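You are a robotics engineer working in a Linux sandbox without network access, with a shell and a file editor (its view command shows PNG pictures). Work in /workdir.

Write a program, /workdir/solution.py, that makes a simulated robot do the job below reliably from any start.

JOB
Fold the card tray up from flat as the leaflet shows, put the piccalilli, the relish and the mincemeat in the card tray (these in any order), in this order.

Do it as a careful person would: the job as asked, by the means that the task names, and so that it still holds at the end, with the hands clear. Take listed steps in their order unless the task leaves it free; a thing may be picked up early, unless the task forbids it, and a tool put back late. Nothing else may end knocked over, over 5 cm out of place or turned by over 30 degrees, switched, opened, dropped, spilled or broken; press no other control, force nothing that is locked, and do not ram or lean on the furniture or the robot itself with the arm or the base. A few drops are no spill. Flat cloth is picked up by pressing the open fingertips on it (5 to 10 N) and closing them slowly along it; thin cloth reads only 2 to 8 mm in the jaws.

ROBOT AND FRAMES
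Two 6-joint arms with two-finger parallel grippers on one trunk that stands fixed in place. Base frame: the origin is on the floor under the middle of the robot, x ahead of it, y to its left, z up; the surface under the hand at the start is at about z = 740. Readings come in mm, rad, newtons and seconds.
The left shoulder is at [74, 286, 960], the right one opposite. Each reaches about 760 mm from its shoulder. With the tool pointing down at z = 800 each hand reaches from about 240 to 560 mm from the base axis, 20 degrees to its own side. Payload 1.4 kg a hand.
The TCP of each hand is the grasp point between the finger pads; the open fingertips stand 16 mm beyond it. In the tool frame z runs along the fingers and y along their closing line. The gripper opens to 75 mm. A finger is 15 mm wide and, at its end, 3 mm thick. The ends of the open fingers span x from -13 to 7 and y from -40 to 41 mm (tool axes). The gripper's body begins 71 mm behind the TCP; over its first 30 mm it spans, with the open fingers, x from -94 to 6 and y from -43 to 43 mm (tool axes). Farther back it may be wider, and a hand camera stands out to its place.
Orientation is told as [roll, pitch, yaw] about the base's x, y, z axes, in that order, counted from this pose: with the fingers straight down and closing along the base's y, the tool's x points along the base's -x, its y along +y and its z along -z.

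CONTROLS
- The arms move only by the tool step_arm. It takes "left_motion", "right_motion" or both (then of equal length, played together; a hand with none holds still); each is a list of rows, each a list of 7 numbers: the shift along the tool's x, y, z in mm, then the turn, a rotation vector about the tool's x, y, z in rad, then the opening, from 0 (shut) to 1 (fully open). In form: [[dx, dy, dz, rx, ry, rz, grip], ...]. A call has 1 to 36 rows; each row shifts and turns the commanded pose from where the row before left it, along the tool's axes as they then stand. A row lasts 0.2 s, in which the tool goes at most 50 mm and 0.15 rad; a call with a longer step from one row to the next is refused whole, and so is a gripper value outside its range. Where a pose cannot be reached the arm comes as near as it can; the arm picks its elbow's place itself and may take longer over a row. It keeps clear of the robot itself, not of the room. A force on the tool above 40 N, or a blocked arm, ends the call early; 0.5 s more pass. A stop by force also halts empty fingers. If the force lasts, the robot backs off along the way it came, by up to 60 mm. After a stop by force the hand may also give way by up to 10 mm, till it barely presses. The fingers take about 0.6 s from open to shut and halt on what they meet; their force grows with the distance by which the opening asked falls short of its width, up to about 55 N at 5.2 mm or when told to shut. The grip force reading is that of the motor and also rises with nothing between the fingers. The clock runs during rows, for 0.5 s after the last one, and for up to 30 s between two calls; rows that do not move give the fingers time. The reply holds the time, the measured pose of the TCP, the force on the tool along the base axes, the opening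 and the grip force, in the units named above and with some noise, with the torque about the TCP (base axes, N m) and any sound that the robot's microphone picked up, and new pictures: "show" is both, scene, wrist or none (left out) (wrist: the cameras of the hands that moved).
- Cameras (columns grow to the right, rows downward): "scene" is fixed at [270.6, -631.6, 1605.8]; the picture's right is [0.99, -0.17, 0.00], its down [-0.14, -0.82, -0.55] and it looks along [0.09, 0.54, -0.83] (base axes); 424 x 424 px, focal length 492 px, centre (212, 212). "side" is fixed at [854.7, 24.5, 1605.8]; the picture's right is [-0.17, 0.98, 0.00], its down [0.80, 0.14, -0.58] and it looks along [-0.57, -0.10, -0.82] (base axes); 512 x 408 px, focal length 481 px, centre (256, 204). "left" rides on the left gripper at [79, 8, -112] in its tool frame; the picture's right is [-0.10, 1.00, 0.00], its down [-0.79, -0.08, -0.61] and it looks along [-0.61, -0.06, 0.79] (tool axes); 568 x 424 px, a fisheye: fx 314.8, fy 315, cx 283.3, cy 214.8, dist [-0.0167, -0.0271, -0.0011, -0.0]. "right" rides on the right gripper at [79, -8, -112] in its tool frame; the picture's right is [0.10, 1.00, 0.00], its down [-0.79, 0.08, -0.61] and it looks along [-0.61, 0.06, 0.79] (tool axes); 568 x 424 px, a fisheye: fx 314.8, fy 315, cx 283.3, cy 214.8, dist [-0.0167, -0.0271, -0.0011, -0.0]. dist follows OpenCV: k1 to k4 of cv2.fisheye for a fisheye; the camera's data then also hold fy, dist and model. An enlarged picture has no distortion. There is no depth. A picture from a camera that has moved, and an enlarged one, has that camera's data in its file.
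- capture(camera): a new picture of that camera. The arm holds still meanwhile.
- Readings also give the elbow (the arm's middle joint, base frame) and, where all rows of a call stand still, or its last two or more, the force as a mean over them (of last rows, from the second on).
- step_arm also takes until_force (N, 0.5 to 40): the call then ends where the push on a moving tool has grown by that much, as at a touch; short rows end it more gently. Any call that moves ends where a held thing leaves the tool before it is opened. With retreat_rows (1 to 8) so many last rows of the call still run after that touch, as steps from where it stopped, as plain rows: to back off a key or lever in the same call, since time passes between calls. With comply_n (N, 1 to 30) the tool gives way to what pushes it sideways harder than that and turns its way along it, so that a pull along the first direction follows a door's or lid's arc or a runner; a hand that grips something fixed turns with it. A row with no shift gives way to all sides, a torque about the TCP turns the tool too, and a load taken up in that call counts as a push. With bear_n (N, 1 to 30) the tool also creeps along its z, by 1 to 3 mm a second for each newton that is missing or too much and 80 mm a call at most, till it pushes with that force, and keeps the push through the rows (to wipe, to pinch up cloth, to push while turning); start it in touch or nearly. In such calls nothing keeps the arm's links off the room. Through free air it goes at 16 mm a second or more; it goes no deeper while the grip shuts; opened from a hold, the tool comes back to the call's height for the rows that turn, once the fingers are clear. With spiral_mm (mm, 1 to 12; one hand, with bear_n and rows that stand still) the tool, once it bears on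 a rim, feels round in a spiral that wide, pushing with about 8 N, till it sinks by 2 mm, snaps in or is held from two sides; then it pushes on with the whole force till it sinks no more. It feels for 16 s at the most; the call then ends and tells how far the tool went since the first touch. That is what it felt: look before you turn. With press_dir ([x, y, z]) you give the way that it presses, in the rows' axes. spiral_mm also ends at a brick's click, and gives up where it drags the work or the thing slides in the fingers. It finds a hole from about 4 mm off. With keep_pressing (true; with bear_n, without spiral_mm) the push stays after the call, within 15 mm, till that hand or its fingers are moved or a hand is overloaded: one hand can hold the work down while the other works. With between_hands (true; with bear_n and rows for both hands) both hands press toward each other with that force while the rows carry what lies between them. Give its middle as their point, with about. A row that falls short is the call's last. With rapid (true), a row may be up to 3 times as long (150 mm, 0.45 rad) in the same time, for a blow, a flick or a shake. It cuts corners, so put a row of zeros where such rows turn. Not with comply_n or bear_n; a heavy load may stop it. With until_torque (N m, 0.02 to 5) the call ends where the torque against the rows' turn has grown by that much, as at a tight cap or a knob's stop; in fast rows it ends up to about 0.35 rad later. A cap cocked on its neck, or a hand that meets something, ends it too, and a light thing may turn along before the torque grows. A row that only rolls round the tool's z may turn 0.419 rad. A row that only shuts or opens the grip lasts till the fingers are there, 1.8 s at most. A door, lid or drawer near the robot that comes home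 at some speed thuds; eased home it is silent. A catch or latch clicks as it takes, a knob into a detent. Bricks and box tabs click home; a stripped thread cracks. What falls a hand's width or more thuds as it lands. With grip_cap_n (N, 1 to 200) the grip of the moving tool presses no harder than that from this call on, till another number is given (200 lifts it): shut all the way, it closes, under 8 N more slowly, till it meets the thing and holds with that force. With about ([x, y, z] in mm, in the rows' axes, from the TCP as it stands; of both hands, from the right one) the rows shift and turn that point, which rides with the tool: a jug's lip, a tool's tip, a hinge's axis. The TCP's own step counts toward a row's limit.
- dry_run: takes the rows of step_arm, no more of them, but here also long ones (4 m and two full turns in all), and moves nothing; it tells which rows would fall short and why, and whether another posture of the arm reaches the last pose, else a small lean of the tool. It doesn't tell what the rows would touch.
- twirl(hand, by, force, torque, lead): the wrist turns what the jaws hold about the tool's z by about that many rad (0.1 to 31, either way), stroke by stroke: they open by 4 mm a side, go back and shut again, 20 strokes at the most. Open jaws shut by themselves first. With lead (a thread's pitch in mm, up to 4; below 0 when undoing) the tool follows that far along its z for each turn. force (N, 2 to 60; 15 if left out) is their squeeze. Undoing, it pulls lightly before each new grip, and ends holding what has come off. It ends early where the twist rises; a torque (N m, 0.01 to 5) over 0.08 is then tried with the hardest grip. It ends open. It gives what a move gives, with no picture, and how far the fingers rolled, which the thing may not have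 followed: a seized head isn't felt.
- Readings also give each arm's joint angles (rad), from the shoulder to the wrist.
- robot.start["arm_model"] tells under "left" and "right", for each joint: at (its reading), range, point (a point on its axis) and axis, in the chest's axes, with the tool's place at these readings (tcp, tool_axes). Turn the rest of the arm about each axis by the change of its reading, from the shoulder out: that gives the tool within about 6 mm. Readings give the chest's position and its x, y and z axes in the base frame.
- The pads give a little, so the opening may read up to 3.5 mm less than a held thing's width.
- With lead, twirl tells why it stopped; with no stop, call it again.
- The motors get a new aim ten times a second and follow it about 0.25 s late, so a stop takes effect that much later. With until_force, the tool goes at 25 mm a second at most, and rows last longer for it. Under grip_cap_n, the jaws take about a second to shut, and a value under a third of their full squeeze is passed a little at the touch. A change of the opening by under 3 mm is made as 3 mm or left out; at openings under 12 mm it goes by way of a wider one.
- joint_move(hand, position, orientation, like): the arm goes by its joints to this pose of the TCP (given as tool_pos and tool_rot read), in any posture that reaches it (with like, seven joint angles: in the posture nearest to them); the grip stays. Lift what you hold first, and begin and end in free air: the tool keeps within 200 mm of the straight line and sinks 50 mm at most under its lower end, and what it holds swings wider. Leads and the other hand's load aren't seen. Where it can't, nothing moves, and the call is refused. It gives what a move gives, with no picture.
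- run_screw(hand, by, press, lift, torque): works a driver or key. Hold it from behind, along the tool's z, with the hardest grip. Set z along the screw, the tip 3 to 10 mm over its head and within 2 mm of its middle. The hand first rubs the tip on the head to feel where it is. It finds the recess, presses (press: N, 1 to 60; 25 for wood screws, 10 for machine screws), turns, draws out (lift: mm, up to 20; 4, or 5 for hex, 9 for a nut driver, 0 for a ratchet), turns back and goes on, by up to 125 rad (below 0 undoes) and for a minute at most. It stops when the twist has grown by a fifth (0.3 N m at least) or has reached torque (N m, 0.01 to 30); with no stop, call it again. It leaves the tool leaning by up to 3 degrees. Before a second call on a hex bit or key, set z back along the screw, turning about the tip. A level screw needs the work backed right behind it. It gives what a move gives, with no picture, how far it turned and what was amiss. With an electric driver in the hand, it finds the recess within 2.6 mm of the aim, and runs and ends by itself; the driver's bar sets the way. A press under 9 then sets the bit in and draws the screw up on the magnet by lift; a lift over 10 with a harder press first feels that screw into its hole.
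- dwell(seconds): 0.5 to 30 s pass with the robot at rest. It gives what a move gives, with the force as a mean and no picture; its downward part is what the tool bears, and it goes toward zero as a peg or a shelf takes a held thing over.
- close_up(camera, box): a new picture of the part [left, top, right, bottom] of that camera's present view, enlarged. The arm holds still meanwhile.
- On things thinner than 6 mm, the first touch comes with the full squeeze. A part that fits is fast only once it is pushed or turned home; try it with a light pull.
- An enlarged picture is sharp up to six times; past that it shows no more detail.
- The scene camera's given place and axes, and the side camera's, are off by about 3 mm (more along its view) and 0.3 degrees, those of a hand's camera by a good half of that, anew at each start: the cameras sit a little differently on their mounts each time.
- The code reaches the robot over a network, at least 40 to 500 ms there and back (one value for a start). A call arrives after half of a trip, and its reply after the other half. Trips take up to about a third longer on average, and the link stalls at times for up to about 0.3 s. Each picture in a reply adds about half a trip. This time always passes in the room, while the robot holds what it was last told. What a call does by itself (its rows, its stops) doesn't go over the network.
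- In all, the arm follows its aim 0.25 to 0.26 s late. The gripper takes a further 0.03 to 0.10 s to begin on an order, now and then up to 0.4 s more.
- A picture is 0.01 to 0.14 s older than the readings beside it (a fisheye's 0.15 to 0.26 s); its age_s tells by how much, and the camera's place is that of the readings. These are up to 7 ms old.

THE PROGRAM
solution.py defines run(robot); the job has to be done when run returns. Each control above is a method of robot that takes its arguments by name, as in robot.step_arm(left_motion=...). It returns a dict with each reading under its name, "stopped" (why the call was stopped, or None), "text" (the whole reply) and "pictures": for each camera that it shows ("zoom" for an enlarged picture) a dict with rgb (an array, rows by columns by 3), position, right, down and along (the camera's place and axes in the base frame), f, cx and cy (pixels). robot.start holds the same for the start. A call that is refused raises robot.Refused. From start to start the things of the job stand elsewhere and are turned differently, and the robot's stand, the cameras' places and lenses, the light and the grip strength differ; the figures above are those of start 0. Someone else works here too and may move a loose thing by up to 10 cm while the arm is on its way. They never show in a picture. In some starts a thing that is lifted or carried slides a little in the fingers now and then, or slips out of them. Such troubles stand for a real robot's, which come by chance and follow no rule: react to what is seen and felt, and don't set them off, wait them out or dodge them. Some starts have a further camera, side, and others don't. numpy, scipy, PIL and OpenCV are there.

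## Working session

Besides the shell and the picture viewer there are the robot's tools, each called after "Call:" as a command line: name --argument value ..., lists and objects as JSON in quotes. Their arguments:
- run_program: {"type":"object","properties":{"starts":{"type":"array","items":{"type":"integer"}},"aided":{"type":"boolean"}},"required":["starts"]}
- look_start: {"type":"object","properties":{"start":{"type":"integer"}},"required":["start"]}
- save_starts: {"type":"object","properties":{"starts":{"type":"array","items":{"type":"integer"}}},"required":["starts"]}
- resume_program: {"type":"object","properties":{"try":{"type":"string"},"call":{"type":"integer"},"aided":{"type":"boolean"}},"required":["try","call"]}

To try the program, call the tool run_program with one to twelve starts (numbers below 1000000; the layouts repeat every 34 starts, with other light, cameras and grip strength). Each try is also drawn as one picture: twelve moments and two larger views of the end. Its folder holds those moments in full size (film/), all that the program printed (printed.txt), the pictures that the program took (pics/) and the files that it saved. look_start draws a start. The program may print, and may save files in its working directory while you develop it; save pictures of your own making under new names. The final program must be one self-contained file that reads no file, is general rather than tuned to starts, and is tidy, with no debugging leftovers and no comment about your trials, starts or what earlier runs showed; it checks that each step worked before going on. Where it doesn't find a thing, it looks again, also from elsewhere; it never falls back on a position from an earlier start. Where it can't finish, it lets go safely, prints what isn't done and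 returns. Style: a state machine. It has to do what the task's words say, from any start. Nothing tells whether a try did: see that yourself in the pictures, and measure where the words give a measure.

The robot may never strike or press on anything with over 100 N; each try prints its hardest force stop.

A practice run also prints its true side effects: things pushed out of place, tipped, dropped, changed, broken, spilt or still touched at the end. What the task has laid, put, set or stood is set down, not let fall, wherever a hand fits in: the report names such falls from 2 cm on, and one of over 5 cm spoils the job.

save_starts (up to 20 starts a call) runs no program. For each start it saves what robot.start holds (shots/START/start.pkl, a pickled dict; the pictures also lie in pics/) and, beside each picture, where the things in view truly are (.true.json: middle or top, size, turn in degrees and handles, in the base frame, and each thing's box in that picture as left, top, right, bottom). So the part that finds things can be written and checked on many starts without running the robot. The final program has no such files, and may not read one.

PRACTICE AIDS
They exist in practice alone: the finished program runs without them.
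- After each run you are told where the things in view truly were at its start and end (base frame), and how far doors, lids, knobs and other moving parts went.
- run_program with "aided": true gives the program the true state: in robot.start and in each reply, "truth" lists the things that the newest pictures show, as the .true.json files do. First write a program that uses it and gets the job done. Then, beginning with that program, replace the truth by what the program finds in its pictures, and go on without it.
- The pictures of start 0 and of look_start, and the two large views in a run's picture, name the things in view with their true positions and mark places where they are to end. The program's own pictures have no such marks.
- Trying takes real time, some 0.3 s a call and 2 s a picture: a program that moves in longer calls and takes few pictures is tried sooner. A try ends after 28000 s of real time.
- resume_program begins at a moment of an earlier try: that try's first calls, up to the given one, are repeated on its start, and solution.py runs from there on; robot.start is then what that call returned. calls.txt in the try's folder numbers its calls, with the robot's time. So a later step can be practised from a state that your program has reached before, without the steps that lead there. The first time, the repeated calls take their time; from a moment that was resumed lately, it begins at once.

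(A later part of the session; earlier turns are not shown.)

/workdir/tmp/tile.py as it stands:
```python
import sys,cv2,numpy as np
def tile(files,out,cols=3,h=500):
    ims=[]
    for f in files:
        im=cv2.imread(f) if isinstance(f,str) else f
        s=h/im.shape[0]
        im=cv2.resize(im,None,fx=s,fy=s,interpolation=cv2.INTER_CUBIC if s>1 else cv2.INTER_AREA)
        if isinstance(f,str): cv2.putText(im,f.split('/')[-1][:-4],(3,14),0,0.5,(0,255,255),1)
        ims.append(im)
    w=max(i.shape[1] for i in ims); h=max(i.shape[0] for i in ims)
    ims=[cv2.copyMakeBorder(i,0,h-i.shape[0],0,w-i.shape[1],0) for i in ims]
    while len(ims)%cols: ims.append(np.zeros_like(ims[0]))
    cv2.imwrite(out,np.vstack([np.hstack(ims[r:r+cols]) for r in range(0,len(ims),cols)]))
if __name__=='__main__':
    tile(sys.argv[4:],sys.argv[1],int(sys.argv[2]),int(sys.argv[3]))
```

```bash
cd /workdir; ls runs/101_start24/film runs/101_start24/pics; python3 tmp/tile.py tmp/a.png 3 420 runs/101_start24/film/0[2-3]*.png runs/101_start24/film/05*.png runs/101_start24/pics/*right.png
```

```text
runs/101_start24/film:
00_0s.png
01_6s.png
02_12s.png
03_18s.png
04_24s.png
05_31s.png
06_31s.png
07_39s.png
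08_44s.png
09_49s.png
10_54s.png
11_55s.png

runs/101_start24/pics:
000_left.json
000_left.png
000_right.json
000_right.png
000_scene.json
000_scene.png
000_side.json
000_side.png
006_right.json
006_right.png
016_right.json
016_right.png
026_right.json
026_right.png
```

View /workdir/tmp/a.png

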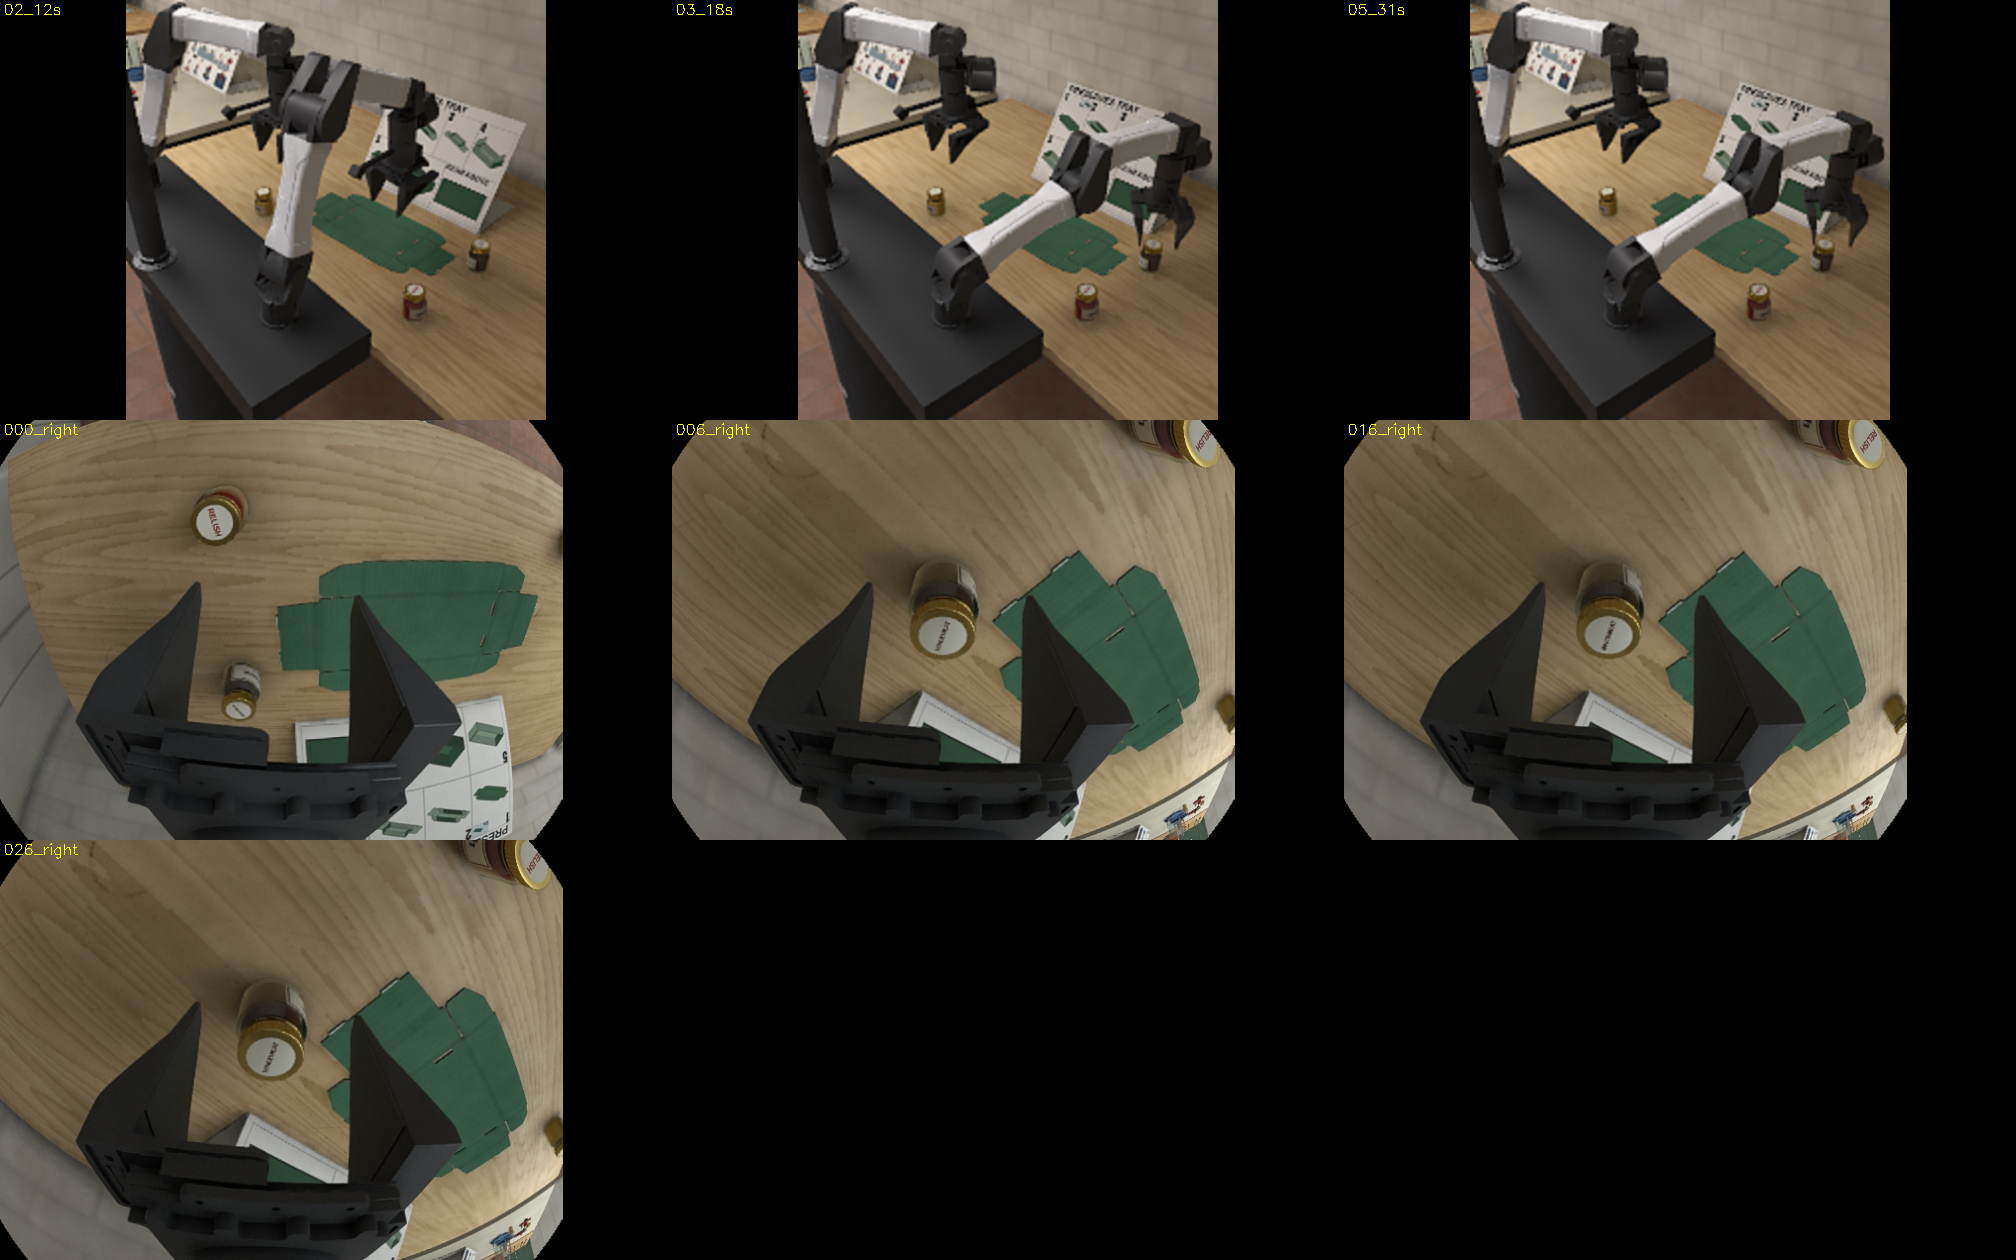

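```bash
cd /workdir; ls; wc -l src/*.py; cat src/10_head.py src/20_arm.py
```

```text
__pycache__
dev
log.txt
pics
runs
shots
solution.py
src
start0
tmp
  109 src/10_head.py
  154 src/20_arm.py
  288 src/30_motion.py
  133 src/40_tray.py
  330 src/50_vision.py
  353 src/60_folding.py
  216 src/70_moving.py
  313 src/90_job.py
 1896 total
"""Folds a card tray up from its flat blank and stands three jars in it.

The hand cameras find the blank, whose known outline also calibrates the arms.
A state machine then looks at the tray, picks the next step from what it sees,
does that step and looks again.

Lengths are in mm, forces in N and angles in degrees, except joint angles (rad).
The tray's frame has its origin on the table under the middle of the base, x across
the tray away from the robot, y along it to the left and z up.  A long wall is
named by the sign of x (`side`), an end by the sign of y (`end`).
"""
import collections
import contextlib
import itertools
import re
from dataclasses import astuple, dataclass, field, replace

import cv2
import numpy as np
from scipy import ndimage
from scipy.optimize import least_squares
from scipy.spatial.transform import Rotation

TABLE = 740.0
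SIGNS = (1, -1)
HANDS = {1: "left", -1: "right"}


class Trouble(Exception):
    """A step cannot go on; the state machine lets go, looks and decides anew."""


# ---------------------------------------------------------------------- geometry

def vec(*values):
    return np.array(values, float)


def from_rotvec(v):
    return cv2.Rodrigues(np.asarray(v, float))[0]


def to_rotvec(matrix):
    return Rotation.from_matrix(matrix).as_rotvec()


def cos_sin(degrees):
    return vec(np.cos(np.radians(degrees)), np.sin(np.radians(degrees)))


def rot_x(degrees):
    c, s = cos_sin(degrees)
    return np.array([[1, 0, 0], [0, c, -s], [0, s, c]])


def rot_y(degrees):
    c, s = cos_sin(degrees)
    return np.array([[c, 0, s], [0, 1, 0], [-s, 0, c]])


def rot_z(degrees):
    c, s = cos_sin(degrees)
    return np.array([[c, -s, 0], [s, c, 0], [0, 0, 1]])


def tan(degrees):
    return np.tan(np.radians(degrees))


def norm(v):
    return np.linalg.norm(v, axis=-1)


def segment_gaps(a0, a1, b0, b1):
    """Distances between the segments a0-a1 and b0-b1."""
    u, v, w = a1 - a0, b1 - b0, a0 - b0
    uu, uv, vv, uw, vw = ((p * q).sum(-1) for p, q in ((u, u), (u, v), (v, v), (u, w), (v, w)))
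    s = np.clip((uv * vw - vv * uw) / (uu * vv - uv * uv + 1e-6), 0, 1)
    t = np.clip((uv * s + vw) / (vv + 1e-9), 0, 1)
    s = np.clip((uv * t - uw) / (uu + 1e-9), 0, 1)
    return norm(w + s[..., None] * u - t[..., None] * v)


@dataclass(frozen=True)
class Frame:
    """A frame that lies on the table, turned by `yaw` from the base frame."""
    x: float = 0.0
    y: float = 0.0
    yaw: float = 0.0

    @property
    def origin(self):
        return vec(self.x, self.y, TABLE)

    @property
    def axes(self):
        return rot_z(self.yaw)

    def to_base(self, points):
        return np.asarray(points, float) @ self.axes.T + self.origin

    def from_base(self, points):
        return (np.asarray(points, float) - self.origin) @ self.axes

    def toward(self, other, part):
        here, there = (vec(f.x, f.y, f.yaw) for f in (self, other))
        return Frame(*(here + (there - here) * part))


# -------------------------------------------------------------------------- arms

DOWN = np.diag([-1.0, 1.0, -1.0])       # fingers down, closing along y, camera toward the robot
TIP = vec(0, 0, 16)                     # between the fingertips, in the tool frame
FULL = 75.0                             # widest opening
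JOINT_LOW = vec(-2.58, -1.536, 0.035, -1.536, -1.536, -2.059)
JOINT_HIGH = vec(2.58, 2.059, 3.054, 1.536, 1.536, 2.059)
UPPER_ARM, FOREARM, WRIST, HAND = 264.0, vec(-60, 0, 245), 74.0, vec(44, 0, 166.3)
SERVO_STIFFNESS = vec(300, 380, 330, 10, 11, 8) * 1e3         # N mm / rad, seen by the motors
LINK_STIFFNESS = vec(1200, 1200, 1200, 100, 100, 100) * 1e3   # N mm / rad, not seen by them
JOINT_FRICTION = vec(1.5, 2, 1.5, 0.15, 0.15, 0.1) * 1e3      # N mm
FRICTION_WAYS = np.array(list(itertools.product(SIGNS, repeat=6)))
PLATFORM_FRONT, PLATFORM_TOP = 161.0, 870.0                   # the arms keep out of this block

# Capsules round the arm: link, one end, other end, radius.
CAPSULES = np.array([
    [0, 0, 0, 0, 3, -3, 264, 48], [1, -42, 5, -30, -72, -2, 9, 86],
    [1, -63, -4, 59, -43, 2, 244, 29], [1, -67, -1, 244, -58, 2, 258, 46],
    [2, -73, 1, 51, -75, 1, 81, 30], [2, 0, 3, 1, -40, -14, 59, 16],
    [3, -53, 13, -202, -41, -6, -140, 26], [3, -99, -40, -81, -89, 45, -71, 11],
    [3, -18, -45, -79, -15, 49, -86, 10], [3, -100, 0, -56, -2, 7, 3, 9],
    [3, -16, -10, -48, 16, 6, -1, 8], [3, 10, 1, -112, 92, 2, -123, 10]], float)

# Balls round the hand: x, y, z, radius.  A finger's y counts from its pad.
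FINGER_BALLS = np.array([
    [1, 3, 12, 5], [1, 4, -8, 6], [-1, 8, -30, 9], [-4, 12, -52, 13], [-14, 3, -3, 5],
    [-28, 3, -16, 5], [-42, 4, -28, 6], [-62, 5, -44, 7], [-85, 6, -58, 8]], float)
BODY_BALLS = np.array([
    [-20, 30, -92, 24], [-20, -30, -92, 24], [-72, 30, -92, 24], [-72, -30, -92, 24],
    [-44, 0, -150, 40], [35, 0, -125, 14], [84, 0, -122, 22]], float)


def across(sign):
    """Fingers down and closing along x, with the camera toward that hand's own side."""
    return rot_z(-90 * sign) @ DOWN


def links(q, sign):
    """Origin and axes of the upper arm, the forearm, the wrist and the tool."""
    q = np.degrees(q)
    swing = rot_z(q[0])
    upper, fore, wrist = (swing @ rot_y(a) for a in np.cumsum(q[1:4]))
    tool = wrist @ rot_x(q[4]) @ rot_z(q[5])
    shoulder = vec(60, 300 * sign, 960) + 20 * swing[:, 0]
    elbow = shoulder + UPPER_ARM * upper[:, 2]
    pitch = elbow + fore @ FOREARM
    tcp = pitch + WRIST * wrist[:, 2] + tool @ HAND
    return (shoulder, upper), (elbow, fore), (pitch, wrist), (tcp, tool)


def forward(q, sign):
    return links(q, sign)[3]


def inverse(position, axes, sign):
    """Joint angles for a pose of the tool, and the mm of reach that are left there."""
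    w = position - axes @ HAND - vec(60, 300 * sign, 960)
    swing = np.arctan2(w[1], w[0])
    m = rot_z(-np.degrees(swing)) @ axes
    pitch = np.arctan2(m[0, 2], m[2, 2]) % (2 * np.pi)
    out = np.hypot(w[0], w[1]) - 20 - WRIST * np.sin(pitch)
    up = w[2] - WRIST * np.cos(pitch)
    span, fore, crook = np.hypot(out, up), norm(FOREARM), np.arctan2(-FOREARM[0], FOREARM[2])
    elbow = np.arccos(np.clip((span**2 - UPPER_ARM**2 - fore**2) / (2 * UPPER_ARM * fore), -1, 1))
    lift = np.arctan2(out, up) - np.arctan2(fore * np.sin(elbow), UPPER_ARM + fore * np.cos(elbow))
    q = vec(swing, lift, elbow + crook, pitch - lift - elbow - crook,
            np.arcsin(np.clip(-m[1, 2], -1, 1)), np.arctan2(m[1, 0], m[1, 1]))
    return q, UPPER_ARM + fore - span


def jacobian(q, sign):
    (shoulder, upper), (elbow, _), (pitch, wrist), (tcp, tool) = links(q, sign)
    yaw = pitch + WRIST * wrist[:, 2]
    points = np.array([vec(60, 300 * sign, 0), shoulder, elbow, pitch, yaw, yaw])
    axes = np.array([vec(0, 0, 1), upper[:, 1], upper[:, 1], upper[:, 1], wrist[:, 0], tool[:, 2]])
    return np.vstack([np.cross(axes, tcp - points).T, axes.T])


def loudest_reading(q, sign, force):
    """The most that the joints' friction can make of a force in the reading; it grows as an arm stretches."""
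    per_torque = np.linalg.pinv(jacobian(q, sign).T)[:3]
    return norm(force + (FRICTION_WAYS * JOINT_FRICTION) @ per_torque.T).max()


def capsule_ends(q, sign):
    frames = links(q, sign)
    origins = np.array([frames[int(k)][0] for k in CAPSULES[:, 0]])
    axes = np.array([frames[int(k)][1] for k in CAPSULES[:, 0]])
    return [origins + np.einsum("cij,cj->ci", axes, CAPSULES[:, k:k + 3]) for k in (1, 4)]


def gap_between_arms(q_left, q_right):
    (a0, a1), (b0, b1) = capsule_ends(q_left, 1), capsule_ends(q_right, -1)
    gaps = segment_gaps(a0[:, None], a1[:, None], b0[None], b1[None])
    return (gaps - CAPSULES[:, 7][:, None] - CAPSULES[:, 7][None]).min()


def gap_to_platform(q, sign):
    a, b = (ends[3:] for ends in capsule_ends(q, sign))
    p = a + (b - a) * np.linspace(0, 1, 6)[:, None, None]
    gaps = np.hypot(np.maximum(p[..., 0] - PLATFORM_FRONT + 25, 0),
                    np.maximum(p[..., 2] - PLATFORM_TOP + 25, 0))
    return (gaps - CAPSULES[3:, 7] - 25).min()


def hand_balls(position, axes, opening):
    """Centres and radii of the balls round a hand whose TCP is at `position`."""
    finger = FINGER_BALLS + vec(0, opening / 2, 0, 0)
    balls = np.vstack([finger, finger * vec(1, -1, 1, 1), BODY_BALLS])
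    return position + balls[:, :3] @ axes.T, balls[:, 3]


def wrist_balls(position, axes, sign):
    """Centres and radii of the balls round the wrist's housings."""
    ends = capsule_ends(inverse(position, axes, sign)[0], sign)
    return np.vstack([end[3:6] for end in ends]), np.tile(CAPSULES[3:6, 7], 2)


def read_pose(reply, sign):
    hand = HANDS[sign]
    turn = Rotation.from_euler("xyz", reply[hand + "_tool_rot"]).as_matrix()
    return vec(*reply[hand + "_tool_pos"]), turn @ DOWN


@dataclass
class Calibration:
    """How an arm truly differs from its readings."""
    sign: int
    values: np.ndarray = field(default_factory=lambda: np.zeros(15))
    tip_lift: float = 0.0

    # Likely size of the values: joint zeros, shift of the base, shift and turn of the camera.
    SPREAD = vec(.015, .02, .02, .08, .04, .03, 20, 10, 10, 2, 2, 3, .004, .004, .004)

    def true_pose(self, q):
        position, axes = forward(q + self.values[:6], self.sign)
        return position + self.values[6:9] + vec(0, 0, self.tip_lift), axes

    def joints(self, position, axes):
        """The joint readings at a true pose, and the mm of reach that are left."""
        q, spare = inverse(position - self.values[6:9] - vec(0, 0, self.tip_lift), axes, self.sign)
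        return q - self.values[:6], spare

    def camera(self, q):
        """Place of the hand's camera, and its right, down and along as columns."""
        position, axes = self.true_pose(q)
        s = self.sign
        mount = Rotation.from_matrix([[-0.0975 * s, -0.7867, -0.6096],
                                      [0.9952, -0.077 * s, -0.0597 * s],
                                      [0, -0.6125, 0.7904]]).as_matrix()
        place = position - vec(0, 0, self.tip_lift) + axes @ (vec(79, 8 * s, -112) + self.values[9:12])
        return place, axes @ from_rotvec(self.values[12:15]) @ mount
```

```bash
cd /workdir; cat src/30_motion.py
```

```text
# ------------------------------------------------------------------------ motion

ROWS_PER_CALL = 36


@dataclass
class Way:
    """A waypoint: the tool point `tip` is at `at`, with the tool's axes `axes`.

    The joints are soft, so a force or torque that the tip is to exert is turned
    into a command that lies beyond the pose.  What is None stays as it was,
    except that a waypoint without `force` and `torque` exerts none.
    """
    at: tuple = None
    axes: np.ndarray = None
    opening: float = None
    rows: int = 1
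    tip: np.ndarray = None
    force: tuple = None
    torque: tuple = None
    keep: bool = False


def wait(rows=2, opening=None):
    """Rows in which the pose and the push stay as they are."""
    return Way(opening=opening, rows=rows, keep=True)


@dataclass
class Aim:
    """What an arm is told in one row: true pose, push, opening, and the pose to command."""
    position: np.ndarray
    axes: np.ndarray
    wrench: np.ndarray
    opening: float
    tip: np.ndarray
    command: tuple = None


class Arms:
    """Moves both arms along waypoints that are given in a frame on the table."""

    def __init__(self, robot):
        self.robot = robot
        self.reply = robot.start
        self.frame = Frame()
        self.calibration = {s: Calibration(s) for s in SIGNS}
        self.aim = {}
        self.clicks = 0             # heard since an end was rolled
        self.surroundings = None
        for sign in SIGNS:
            self.take_command(sign, read_pose(self.reply, sign), self.width(sign))

    # ---- readings

    def width(self, sign):
        return min(FULL, self.reply[HANDS[sign] + "_width"])

    def grip_force(self, sign):
        return self.reply[HANDS[sign] + "_grip_force"]

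    def joints(self, sign):
        return inverse(*read_pose(self.reply, sign), sign)[0]

    def motor_torques(self, sign):
        hand = HANDS[sign]
        wrench = np.r_[self.reply[hand + "_wrist_force"], 1e3 * vec(*self.reply[hand + "_wrist_torque"])]
        return -jacobian(self.joints(sign), sign).T @ wrench

    def force(self, sign):
        """The force that the tip exerts, in the frame's axes."""
        jac = jacobian(self.joints(sign), sign)
        lever = read_pose(self.reply, sign)[1] @ self.aim[sign].tip
        per_newton = jac[:3].T + jac[3:].T @ np.cross(lever, np.eye(3)).T
        force = np.linalg.lstsq(per_newton / JOINT_FRICTION[:, None],
                                self.motor_torques(sign) / JOINT_FRICTION, rcond=None)[0]
        return force @ self.frame.axes

    def where(self, sign):
        """Where the last waypoint's tip truly is, in the frame."""
        q = self.joints(sign) - self.motor_torques(sign) / LINK_STIFFNESS
        position, axes = self.calibration[sign].true_pose(q)
        return self.frame.from_base(position + axes @ self.aim[sign].tip)

    # ---- planning

    def take_command(self, sign, command, opening):
        """Go on from a commanded pose, with no push."""
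        position, axes = self.calibration[sign].true_pose(inverse(*command, sign)[0])
        self.aim[sign] = Aim(position, axes, np.zeros(6), opening, TIP, command)

    def recalibrated(self):
        for sign, aim in list(self.aim.items()):
            self.take_command(sign, aim.command, aim.opening)

    def resolve(self, way, last):
        """The aim at the end of a waypoint."""
        tip = last.tip if way.keep else TIP if way.tip is None else way.tip
        axes = last.axes if way.axes is None else self.frame.axes @ way.axes
        point = last.position + last.axes @ tip if way.at is None else self.frame.to_base(way.at)
        wrench = last.wrench
        if not way.keep:
            force, torque = (self.frame.axes @ vec(*(v or (0, 0, 0))) for v in (way.force, way.torque))
            wrench = np.r_[force, np.cross(axes @ tip, force) + torque]
        opening = last.opening if way.opening is None else way.opening
        return Aim(point - axes @ tip, axes, wrench, opening, tip)

    def commanded_joints(self, sign, aim):
        """Joint angles to command for an aim, and the room (about mm) left to their limits."""
        q, spare = self.calibration[sign].joints(aim.position, aim.axes)
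        if aim.wrench.any():
            q = q + jacobian(q, sign).T @ aim.wrench * (1 / SERVO_STIFFNESS + 1 / LINK_STIFFNESS)
        return q, min(3 * spare + 6, 200 * (q - JOINT_LOW).min(), 200 * (JOINT_HIGH - q).min())

    def room(self, sign, ways):
        """The least room that an arm has at these waypoints: to its limits, a force stop and what is about."""
        aim, least = self.aim[sign], np.inf
        for way in ways:
            aim = self.resolve(way, aim)
            q, room = self.commanded_joints(sign, aim)
            least = min(least, room, gap_to_platform(q, sign))
            if aim.wrench.any():
                resting = self.calibration[sign].joints(aim.position, aim.axes)[0]
                least = min(least, max(0, 52 - loudest_reading(resting, sign, aim.wrench[:3])))
            if self.surroundings:
                balls = hand_balls(aim.position, aim.axes, aim.opening), wrist_balls(aim.position, aim.axes, sign)
                centres, radii = map(np.concatenate, zip(*balls))
                least = min(least, (self.surroundings.clearance(centres) - radii).min() - 10)
        return least

    def roomiest(self, options, build, enough=14):
        """The first option whose waypoints {hand: ways} have enough room, else the roomiest."""
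        best, most = None, -np.inf
        for option in options:
            room = min(self.room(sign, ways) for sign, ways in build(option).items())
            if room >= enough:
                return option
            if room > most:
                best, most = option, room
        return best

    def interpolate(self, sign, ways):
        """One aim for each row."""
        last, aims = self.aim[sign], []
        for way in ways:
            end = self.resolve(way, last)
            start, stop = (a.position + a.axes @ end.tip for a in (last, end))
            turn = to_rotvec(last.axes.T @ end.axes)
            q, room = self.commanded_joints(sign, end)
            if room < min(-12, self.commanded_joints(sign, last)[1] - 2):
                raise Trouble(f"a pose is out of the {HANDS[sign]} arm's reach")
            command = forward(q, sign)
            rows = int(np.ceil(max(way.rows, norm(command[0] - last.command[0]) / 30, norm(stop - start) / 30,
                                   norm(to_rotvec(last.command[1].T @ command[1])) / 0.11)))
            for part in np.arange(1, rows + 1) / rows:
                axes = last.axes @ from_rotvec(turn * part)
                aim = Aim(start + (stop - start) * part - axes @ end.tip, axes,
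                          last.wrench + (end.wrench - last.wrench) * part,
                          last.opening + (end.opening - last.opening) * part, end.tip)
                q = np.clip(self.commanded_joints(sign, aim)[0], JOINT_LOW + 0.01, JOINT_HIGH - 0.01)
                aim.command = forward(q, sign)
                aims.append(aim)
            last = aims[-1]
        return aims

    def as_rows(self, sign, aims):
        (position, axes), rows = self.aim[sign].command, []
        for aim in aims:
            shift, turn = (aim.command[0] - position) @ axes, to_rotvec(axes.T @ aim.command[1])
            shift, turn = shift / max(1, norm(shift) / 49), turn / max(1, norm(turn) / 0.149)
            position, axes = position + axes @ shift, axes @ from_rotvec(turn)
            aim.command = position, axes
            rows.append([*map(float, shift), *map(float, turn), float(np.clip(aim.opening / FULL, 0, 1))])
        return rows

    # ---- moving

    def call(self, control, **arguments):
        """Use a control that moves, and keep its readings and the clicks that were heard."""
        try:
            self.reply = getattr(self.robot, control)(**arguments)
        except self.robot.Refused as refusal:
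            raise Trouble(f"a move was refused: {refusal}") from refusal
        self.clicks += sum(heard.count("click") for heard in re.findall(r"heard: (.*)", self.reply["text"]))

    def resync(self):
        """A stop resets the commanded poses to about where the arms are."""
        for sign in SIGNS:
            self.take_command(sign, read_pose(self.reply, sign), self.aim[sign].opening)

    def anchor(self):
        """In free air, give the commanded poses outright: stops and long chains of rows put them off."""
        for sign in SIGNS:
            hand, (position, axes) = HANDS[sign], self.aim[sign].command
            turn = Rotation.from_matrix(axes @ DOWN).as_euler("xyz")
            with contextlib.suppress(Trouble):
                self.call("joint_move", hand=hand, position=position.tolist(), orientation=turn.tolist(),
                          like=list(self.reply[hand + "_joint angles"]))

    def dwell(self, seconds):
        self.call("dwell", seconds=seconds)

    def move(self, ways, carrying=False):
        """Play the waypoints {hand: ways} together.

        The robot stops where a grip slackens.  On card that is part of the work, and the
        move goes on from that row; when `carrying` it raises Trouble, as does any other stop.
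        """
        plan = {sign: self.interpolate(sign, w) for sign, w in ways.items()}
        length = max(map(len, plan.values()))
        for sign in SIGNS:
            aims = plan.setdefault(sign, [self.aim[sign]])
            aims += aims[-1:] * (length - len(aims))
        done = slackened = 0
        while done < length:
            batch = {sign: [replace(a) for a in aims[done:done + ROWS_PER_CALL]] for sign, aims in plan.items()}
            self.call("step_arm", **{HANDS[s] + "_motion": self.as_rows(s, aims) for s, aims in batch.items()})
            stopped, fell_short = self.reply["stopped"], "out of reach" in self.reply["text"]
            row = re.search(r"row (\d+)", stopped or "")
            played = min(int(row[1]) if row else ROWS_PER_CALL, length - done)
            for sign, aims in batch.items():
                self.aim[sign] = aims[played - 1]
            done += played
            if stopped or fell_short:
                self.resync()
                if fell_short or carrying or "left the tool" not in stopped or slackened > 8:
                    raise Trouble(stopped or "a move fell short")
                done, slackened = done - 1, slackened + 1

    def attempt(self, ways):
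        """Like move, but gives False in place of Trouble."""
        try:
            self.move(ways)
        except Trouble:
            return False
        return True

    def land(self, ways, push=9):
        """Set fingertips down {hand: way} by a move straight down; gives where they came to rest."""
        depth = dict.fromkeys(ways, 9)

        def at(sign, height, rows):
            return replace(ways[sign], at=vec(*ways[sign].at) + vec(0, 0, height), rows=rows)

        self.move({s: [at(s, 35, 1), at(s, 10, 2), at(s, -depth[s], 4), wait()] for s in ways})
        for _ in range(4):
            loose = [s for s in ways if -self.force(s)[2] < push]
            if not loose:
                break
            for sign in loose:
                depth[sign] += 3
            self.move({s: [at(s, -depth[s], 2), wait(1)] for s in loose})
        return {sign: self.where(sign) for sign in ways}

    def picture(self, sign):
        picture = self.robot.capture(camera=HANDS[sign])["pictures"][HANDS[sign]]
        return View(picture, self.joints(sign), self.calibration[sign])


class Rehearsal(Arms):
    """Goes through steps without moving, and keeps the least room that the arms would have in them."""

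    def __init__(self, arms, frame):
        super().__init__(arms.robot)
        self.calibration, self.surroundings, self.frame = arms.calibration, arms.surroundings, frame
        self.aim = {s: self.resolve(Way((0, s * 220, 140), DOWN), self.aim[s]) for s in SIGNS}
        self.least = np.inf

    def width(self, sign):
        return CARD

    def force(self, sign):
        return vec(0, 0, -np.inf)

    def where(self, sign):
        aim = self.aim[sign]
        return np.maximum(self.frame.from_base(aim.position + aim.axes @ aim.tip), vec(-np.inf, -np.inf, 0))

    def dwell(self, seconds):
        pass

    def move(self, ways, carrying=False):
        for sign, path in ways.items():
            self.least = min(self.least, self.room(sign, path))
            for way in path:
                self.aim[sign] = self.resolve(way, self.aim[sign])
```

```bash
cd /workdir; cat src/70_moving.py
```

```text
# ----------------------------------------------------------------- moving things
#
# These steps work in the base frame, with heights counted from the table.

GRASP_HEIGHT, HOVER = 46.0, 90.0
DRAG_HOVER = 100.0
OVER_RIM = WALL_HEIGHT + 20
LOW_CARRY = 14.0                # a jar travels this close to the table where nothing is in its way


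def leaned(heading, lean):
    """Tool axes turned by `heading` about the vertical, the hand leaning toward its camera's side."""
    return rot_z(heading) @ rot_y(-lean) @ DOWN


def in_the_way(spots, blank, home):
    """Which spots for jars lie where the hands work, or where the blank passes on its way home."""
    spots = np.c_[np.atleast_2d(spots), np.full(len(np.atleast_2d(spots)), TABLE)]
    x, y, _ = home.from_base(spots).T
    blocking = (x < 180) & (abs(y) < 395)
    for part in np.linspace(0, 1, 6):
        x, y, _ = abs(blank.toward(home, part).from_base(spots)).T
        blocking |= (x < BLANK_WIDTH + 60) & (y < BLANK_LENGTH + 60)
    return blocking


class Mover:
    """Drags the blank and carries jars, clear of the room, the tray and the other jars."""

    def __init__(self, arms, tray, other_jars):
        self.arms, self.room, self.tray = arms, arms.surroundings, tray
        arms.frame = Frame()
        card = tray.edges(vec(0, 0, 2 * TABLE))[0]
        self.posts = np.array([(x, y, 3, z) for x, y, z in card if z > TABLE + 8]
                              + [(*jar, JAR_RADIUS, TABLE + JAR_HEIGHT) for jar in other_jars]).reshape(-1, 4)

    def gaps(self, centres, radii):
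        """Level and upright gaps between balls and the posts that stand for things on the table."""
        level = norm(centres[:, None, :2] - self.posts[None, :, :2]) - radii[:, None] - self.posts[:, 2]
        return level, (centres[:, 2] - radii)[:, None] - self.posts[:, 3]

    def clearance(self, sign, way):
        """The room that a hand has at a waypoint, to its limits and to everything round it."""
        aim = self.arms.resolve(way, self.arms.aim[sign])
        centres, radii = hand_balls(aim.position, aim.axes, aim.opening)
        return min(self.arms.room(sign, [way]), np.maximum(*self.gaps(centres, radii)).min(initial=np.inf))

    # ---- the blank

    def plan_drag(self, frames):
        """For each hand a point on the blank and tool axes that serve all along the frames, or None."""
        points = [(x, y) for x in (-85, -40, 0, 40) for y in (40, 95, 145)]
        options = {}
        for sign in SIGNS:
            options[sign] = []
            for (x, y), heading, lean in itertools.product(points, (0, -45, -90), (0, 12)):
                point, axes = vec(x, sign * y, CARD), leaned(sign * heading, lean)
                ways = [Way(frame.to_base(point) - vec(0, 0, TABLE), axes, 0) for frame in frames]
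                hovers = [replace(way, at=way.at + vec(0, 0, DRAG_HOVER)) for way in (ways[0], ways[-1])]
                room = min(self.room.support([way.at for way in ways]).min() - 10,
                           *(self.clearance(sign, way) for way in ways + hovers))
                if room > 10:
                    joints = [self.arms.commanded_joints(sign, self.arms.resolve(way, self.arms.aim[sign]))[0]
                              for way in ways]
                    merit = min(room, 25) - lean - abs(heading) / 15 - (abs(x + 20) + abs(y - 120)) / 10
                    options[sign].append((merit, point, axes, joints))
            options[sign].sort(key=lambda option: -option[0])
        pairs = itertools.product(*(options[sign][:30] for sign in SIGNS))
        for pair in sorted(pairs, key=lambda pair: -pair[0][0] - pair[1][0]):
            (_, a, _, left), (_, b, _, right) = pair
            if norm(a - b) > 130 and min(map(gap_between_arms, left, right)) > 50:
                return {sign: option[1:3] for sign, option in zip(SIGNS, pair)}
        return None

    def drag(self, home):
        """Slide the blank toward `home` under two fingertips."""
        for part in (1, 0.6, 0.3):
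            frames = [self.tray.frame.toward(home, part * k / 3) for k in range(4)]
            if plan := self.plan_drag(frames):
                break
        else:
            raise Trouble("the hands cannot both reach the blank")
        paths = {s: [frame.to_base(plan[s][0]) - vec(0, 0, TABLE) for frame in frames] for s in SIGNS}
        self.arms.move({s: [Way(paths[s][0] + vec(0, 0, DRAG_HOVER), plan[s][1], 0)] for s in SIGNS})
        landed = self.arms.land({s: Way(paths[s][0], plan[s][1], 0) for s in SIGNS})
        lead = {sign: vec(0, 0, landed[sign][2] - CARD) for sign in SIGNS}

        def pulled(sign, station, rows):
            way = (paths[sign][-1] - paths[sign][0])[:2]
            return Way(paths[sign][station] + lead[sign], rows=rows, force=(*(4.5 * way / max(norm(way), 1)), -10))

        self.arms.move({s: [pulled(s, k, 5 if k else 3) for k in range(4)] + [wait()] for s in SIGNS})
        for _ in range(3):
            lags = {s: (paths[s][-1] - self.arms.where(s)) * vec(1, 1, 0) for s in SIGNS}
            if max(map(norm, lags.values())) < 3:
                break
            lead = {s: lead[s] + lags[s] * min(1, 12 / max(norm(lags[s]), 1)) for s in SIGNS}
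            self.arms.move({s: [pulled(s, -1, 3), wait()] for s in SIGNS})
        ends = {s: vec(*self.arms.where(s)[:2], landed[s][2]) for s in SIGNS}
        self.arms.move({s: [Way(ends[s], rows=2, force=(0, 0, -10)), Way(rows=2), Way(ends[s] + vec(0, 0, DRAG_HOVER))]
                        for s in SIGNS})

    # ---- jars

    @staticmethod
    def at_jar(spot, heading, lean, lift=0.0, opening=None, rows=1):
        return Way((*spot, GRASP_HEIGHT + lift), leaned(heading, lean), opening, rows, np.zeros(3))

    def best_heading(self, sign, spot, lean):
        """The heading with the most room for a hand to take or leave a jar at `spot`, or None."""
        def merit(heading):
            room = min(self.clearance(sign, self.at_jar(spot, heading, lean, lift, FULL)) for lift in (0, HOVER))
            return min(room, 25) - abs(heading + 40 * sign) / 30 if room > 8 else -np.inf

        best, heading = max((merit(sign * heading), sign * heading) for heading in range(-120, 61, 15))
        return heading if best > -np.inf else None

    def grips(self, jar, leans):
        """The ways to take a jar, as hand, heading and lean, the most upright first."""
        for lean, sign in itertools.product(leans, sorted(SIGNS, key=lambda s: -s * jar[1])):
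            heading = self.best_heading(sign, jar, lean)
            if heading is not None:
                yield sign, heading, lean

    def route(self, grip, start, goal, goal_heading, last_lift=LOW_CARRY):
        """Waypoints that carry a jar along a straight line, rising only over what stands there."""
        _, heading, lean = grip
        parts = np.linspace(0, 1, int(max(norm(goal - start) / 25, abs(goal_heading - heading) / 6)) + 2)
        stations = [(start + (goal - start) * part, heading + (goal_heading - heading) * part) for part in parts]
        lifts = []
        for spot, turn in stations:
            centres, radii = hand_balls(vec(*spot, TABLE + GRASP_HEIGHT), leaned(turn, lean), 2 * JAR_RADIUS)
            level, upright = self.gaps(np.vstack([centres, (*spot, TABLE + JAR_RADIUS)]), np.r_[radii, JAR_RADIUS])
            lifts.append(max(LOW_CARRY, 18 - upright[level < 22].min(initial=np.inf)))
        lifts[-1] = max(lifts[-1], last_lift)
        lifts = ndimage.maximum_filter1d(lifts, 3, mode="nearest")
        return [self.at_jar(spot, turn, lean, after, rows=3 if abs(after - before) > 5 else 1)
                for (spot, turn), before, after in zip(stations, np.r_[0, lifts], lifts)]

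    def plan_parking(self, jar, home):
        """A grip, and the nearest free spot out of the way with the heading to leave the jar there."""
        spots = table_grid(np.arange(240, 620, 15), np.arange(-600, 601, 15), 0).reshape(-1, 3)
        free = (self.room.support(spots) > 55) & (self.room.clearance(spots) > 90)
        free &= self.gaps(spots, np.zeros(len(spots)))[0].min(1, initial=np.inf) > 70
        free &= norm(spots[:, :2] - jar) > 30
        for shift in ((0, 0), (15, 15), (15, -15), (-15, 15), (-15, -15)):
            free &= ~in_the_way(spots[:, :2] + shift, self.tray.frame, home)
        spots = sorted(spots[free, :2], key=lambda spot: norm(spot - jar))
        for grip in self.grips(jar, (0, 12, 24, 36, 48)):
            sign, _, lean = grip
            for spot in (spot for spot in spots if norm(spot - vec(60, 300 * sign)) < 490 and spot[1] * sign > 0):
                there = self.best_heading(sign, spot, lean)
                if (there is not None and self.best_heading(sign, spot, 12) is not None
                        and self.arms.room(sign, self.route(grip, jar, spot, there)) > 0):
                    return grip, spot, there
        raise Trouble("there is no way to move a jar aside")

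    def plan_loading(self, jar, slots):
        """A grip, and one of the slots along the tray with the heading to leave the jar there; or None."""
        frame = self.tray.frame
        for grip in self.grips(jar, (0, 12, 24)):
            sign, _, lean = grip
            slot = max(slots, key=lambda y: sign * y)
            spot, heading = frame.to_base((0, slot, 0))[:2], frame.yaw - 90 * sign
            ends = [self.at_jar(spot, heading, lean, lift) for lift in (0, HOVER)]
            if self.arms.room(sign, self.route(grip, jar, spot, heading, OVER_RIM) + ends) > 8:
                return grip, spot, heading
        return None

    def hover(self, jar, grip):
        """Bring the open hand over a jar; gives where the jar is seen from there, or None."""
        sign, heading, lean = grip
        self.arms.move({sign: [self.at_jar(jar, heading, lean, HOVER, FULL), wait(3)]})
        xs, ys = (np.arange(c - 70, c + 70, 1.5) for c in jar)
        lids = [vec(x, y) for x, y, score in find_lids(self.arms.picture(sign), xs, ys) if score > 0.25]
        return min(lids, key=lambda lid: norm(lid - jar), default=None)

    def holds_jar(self, sign):
        return self.arms.width(sign) > JAR_RADIUS and self.arms.aim[sign].opening == 0

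    def take(self, jar, grip):
        sign, heading, lean = grip
        self.arms.move({sign: [self.at_jar(jar, heading, lean, 45, rows=2), self.at_jar(jar, heading, lean, rows=4),
                               wait(1), wait(4, 40), wait(2, 0)]})
        if abs(self.arms.width(sign) - 2 * JAR_RADIUS) > 6:
            raise Trouble("the hand did not get the jar by its body")

    def carry(self, grip, *route):
        self.arms.move({grip[0]: self.route(grip, *route) + [wait(1)]}, carrying=True)
        if not self.holds_jar(grip[0]):
            raise Trouble("the jar has slipped from the hand")

    def set_down(self, grip, spot, heading, floor=0.0):
        """Lower the jar till the hand stays behind its command, then open and rise."""
        arms, (sign, _, lean) = self.arms, grip

        def height():
            return arms.where(sign)[2] - GRASP_HEIGHT

        for lift in floor + vec(52, 39, 26, 19, 12, 5, -2, -8):
            if lift < height():
                arms.move({sign: [self.at_jar(spot, heading, lean, lift, rows=3), wait(1)]}, carrying=True)
                if height() > lift + 5:
                    break
        if floor and height() > floor + 18:
            raise Trouble("the jar rests on something above the tray's floor")
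        arms.move({sign: [self.at_jar(spot, heading, lean, height()), wait(4, 68), wait(1),
                          self.at_jar(spot, heading, lean, HOVER, rows=5)]})

    def put_back(self, grip, spot):
        """Stand the held jar where it was taken from."""
        sign, heading, lean = grip
        here = self.arms.where(sign)
        self.arms.move({sign: [Way((*here[:2], GRASP_HEIGHT + HOVER), rows=4, tip=np.zeros(3)),
                               self.at_jar(spot, heading, lean, HOVER)]}, carrying=True)
        self.set_down(grip, spot, heading)
```

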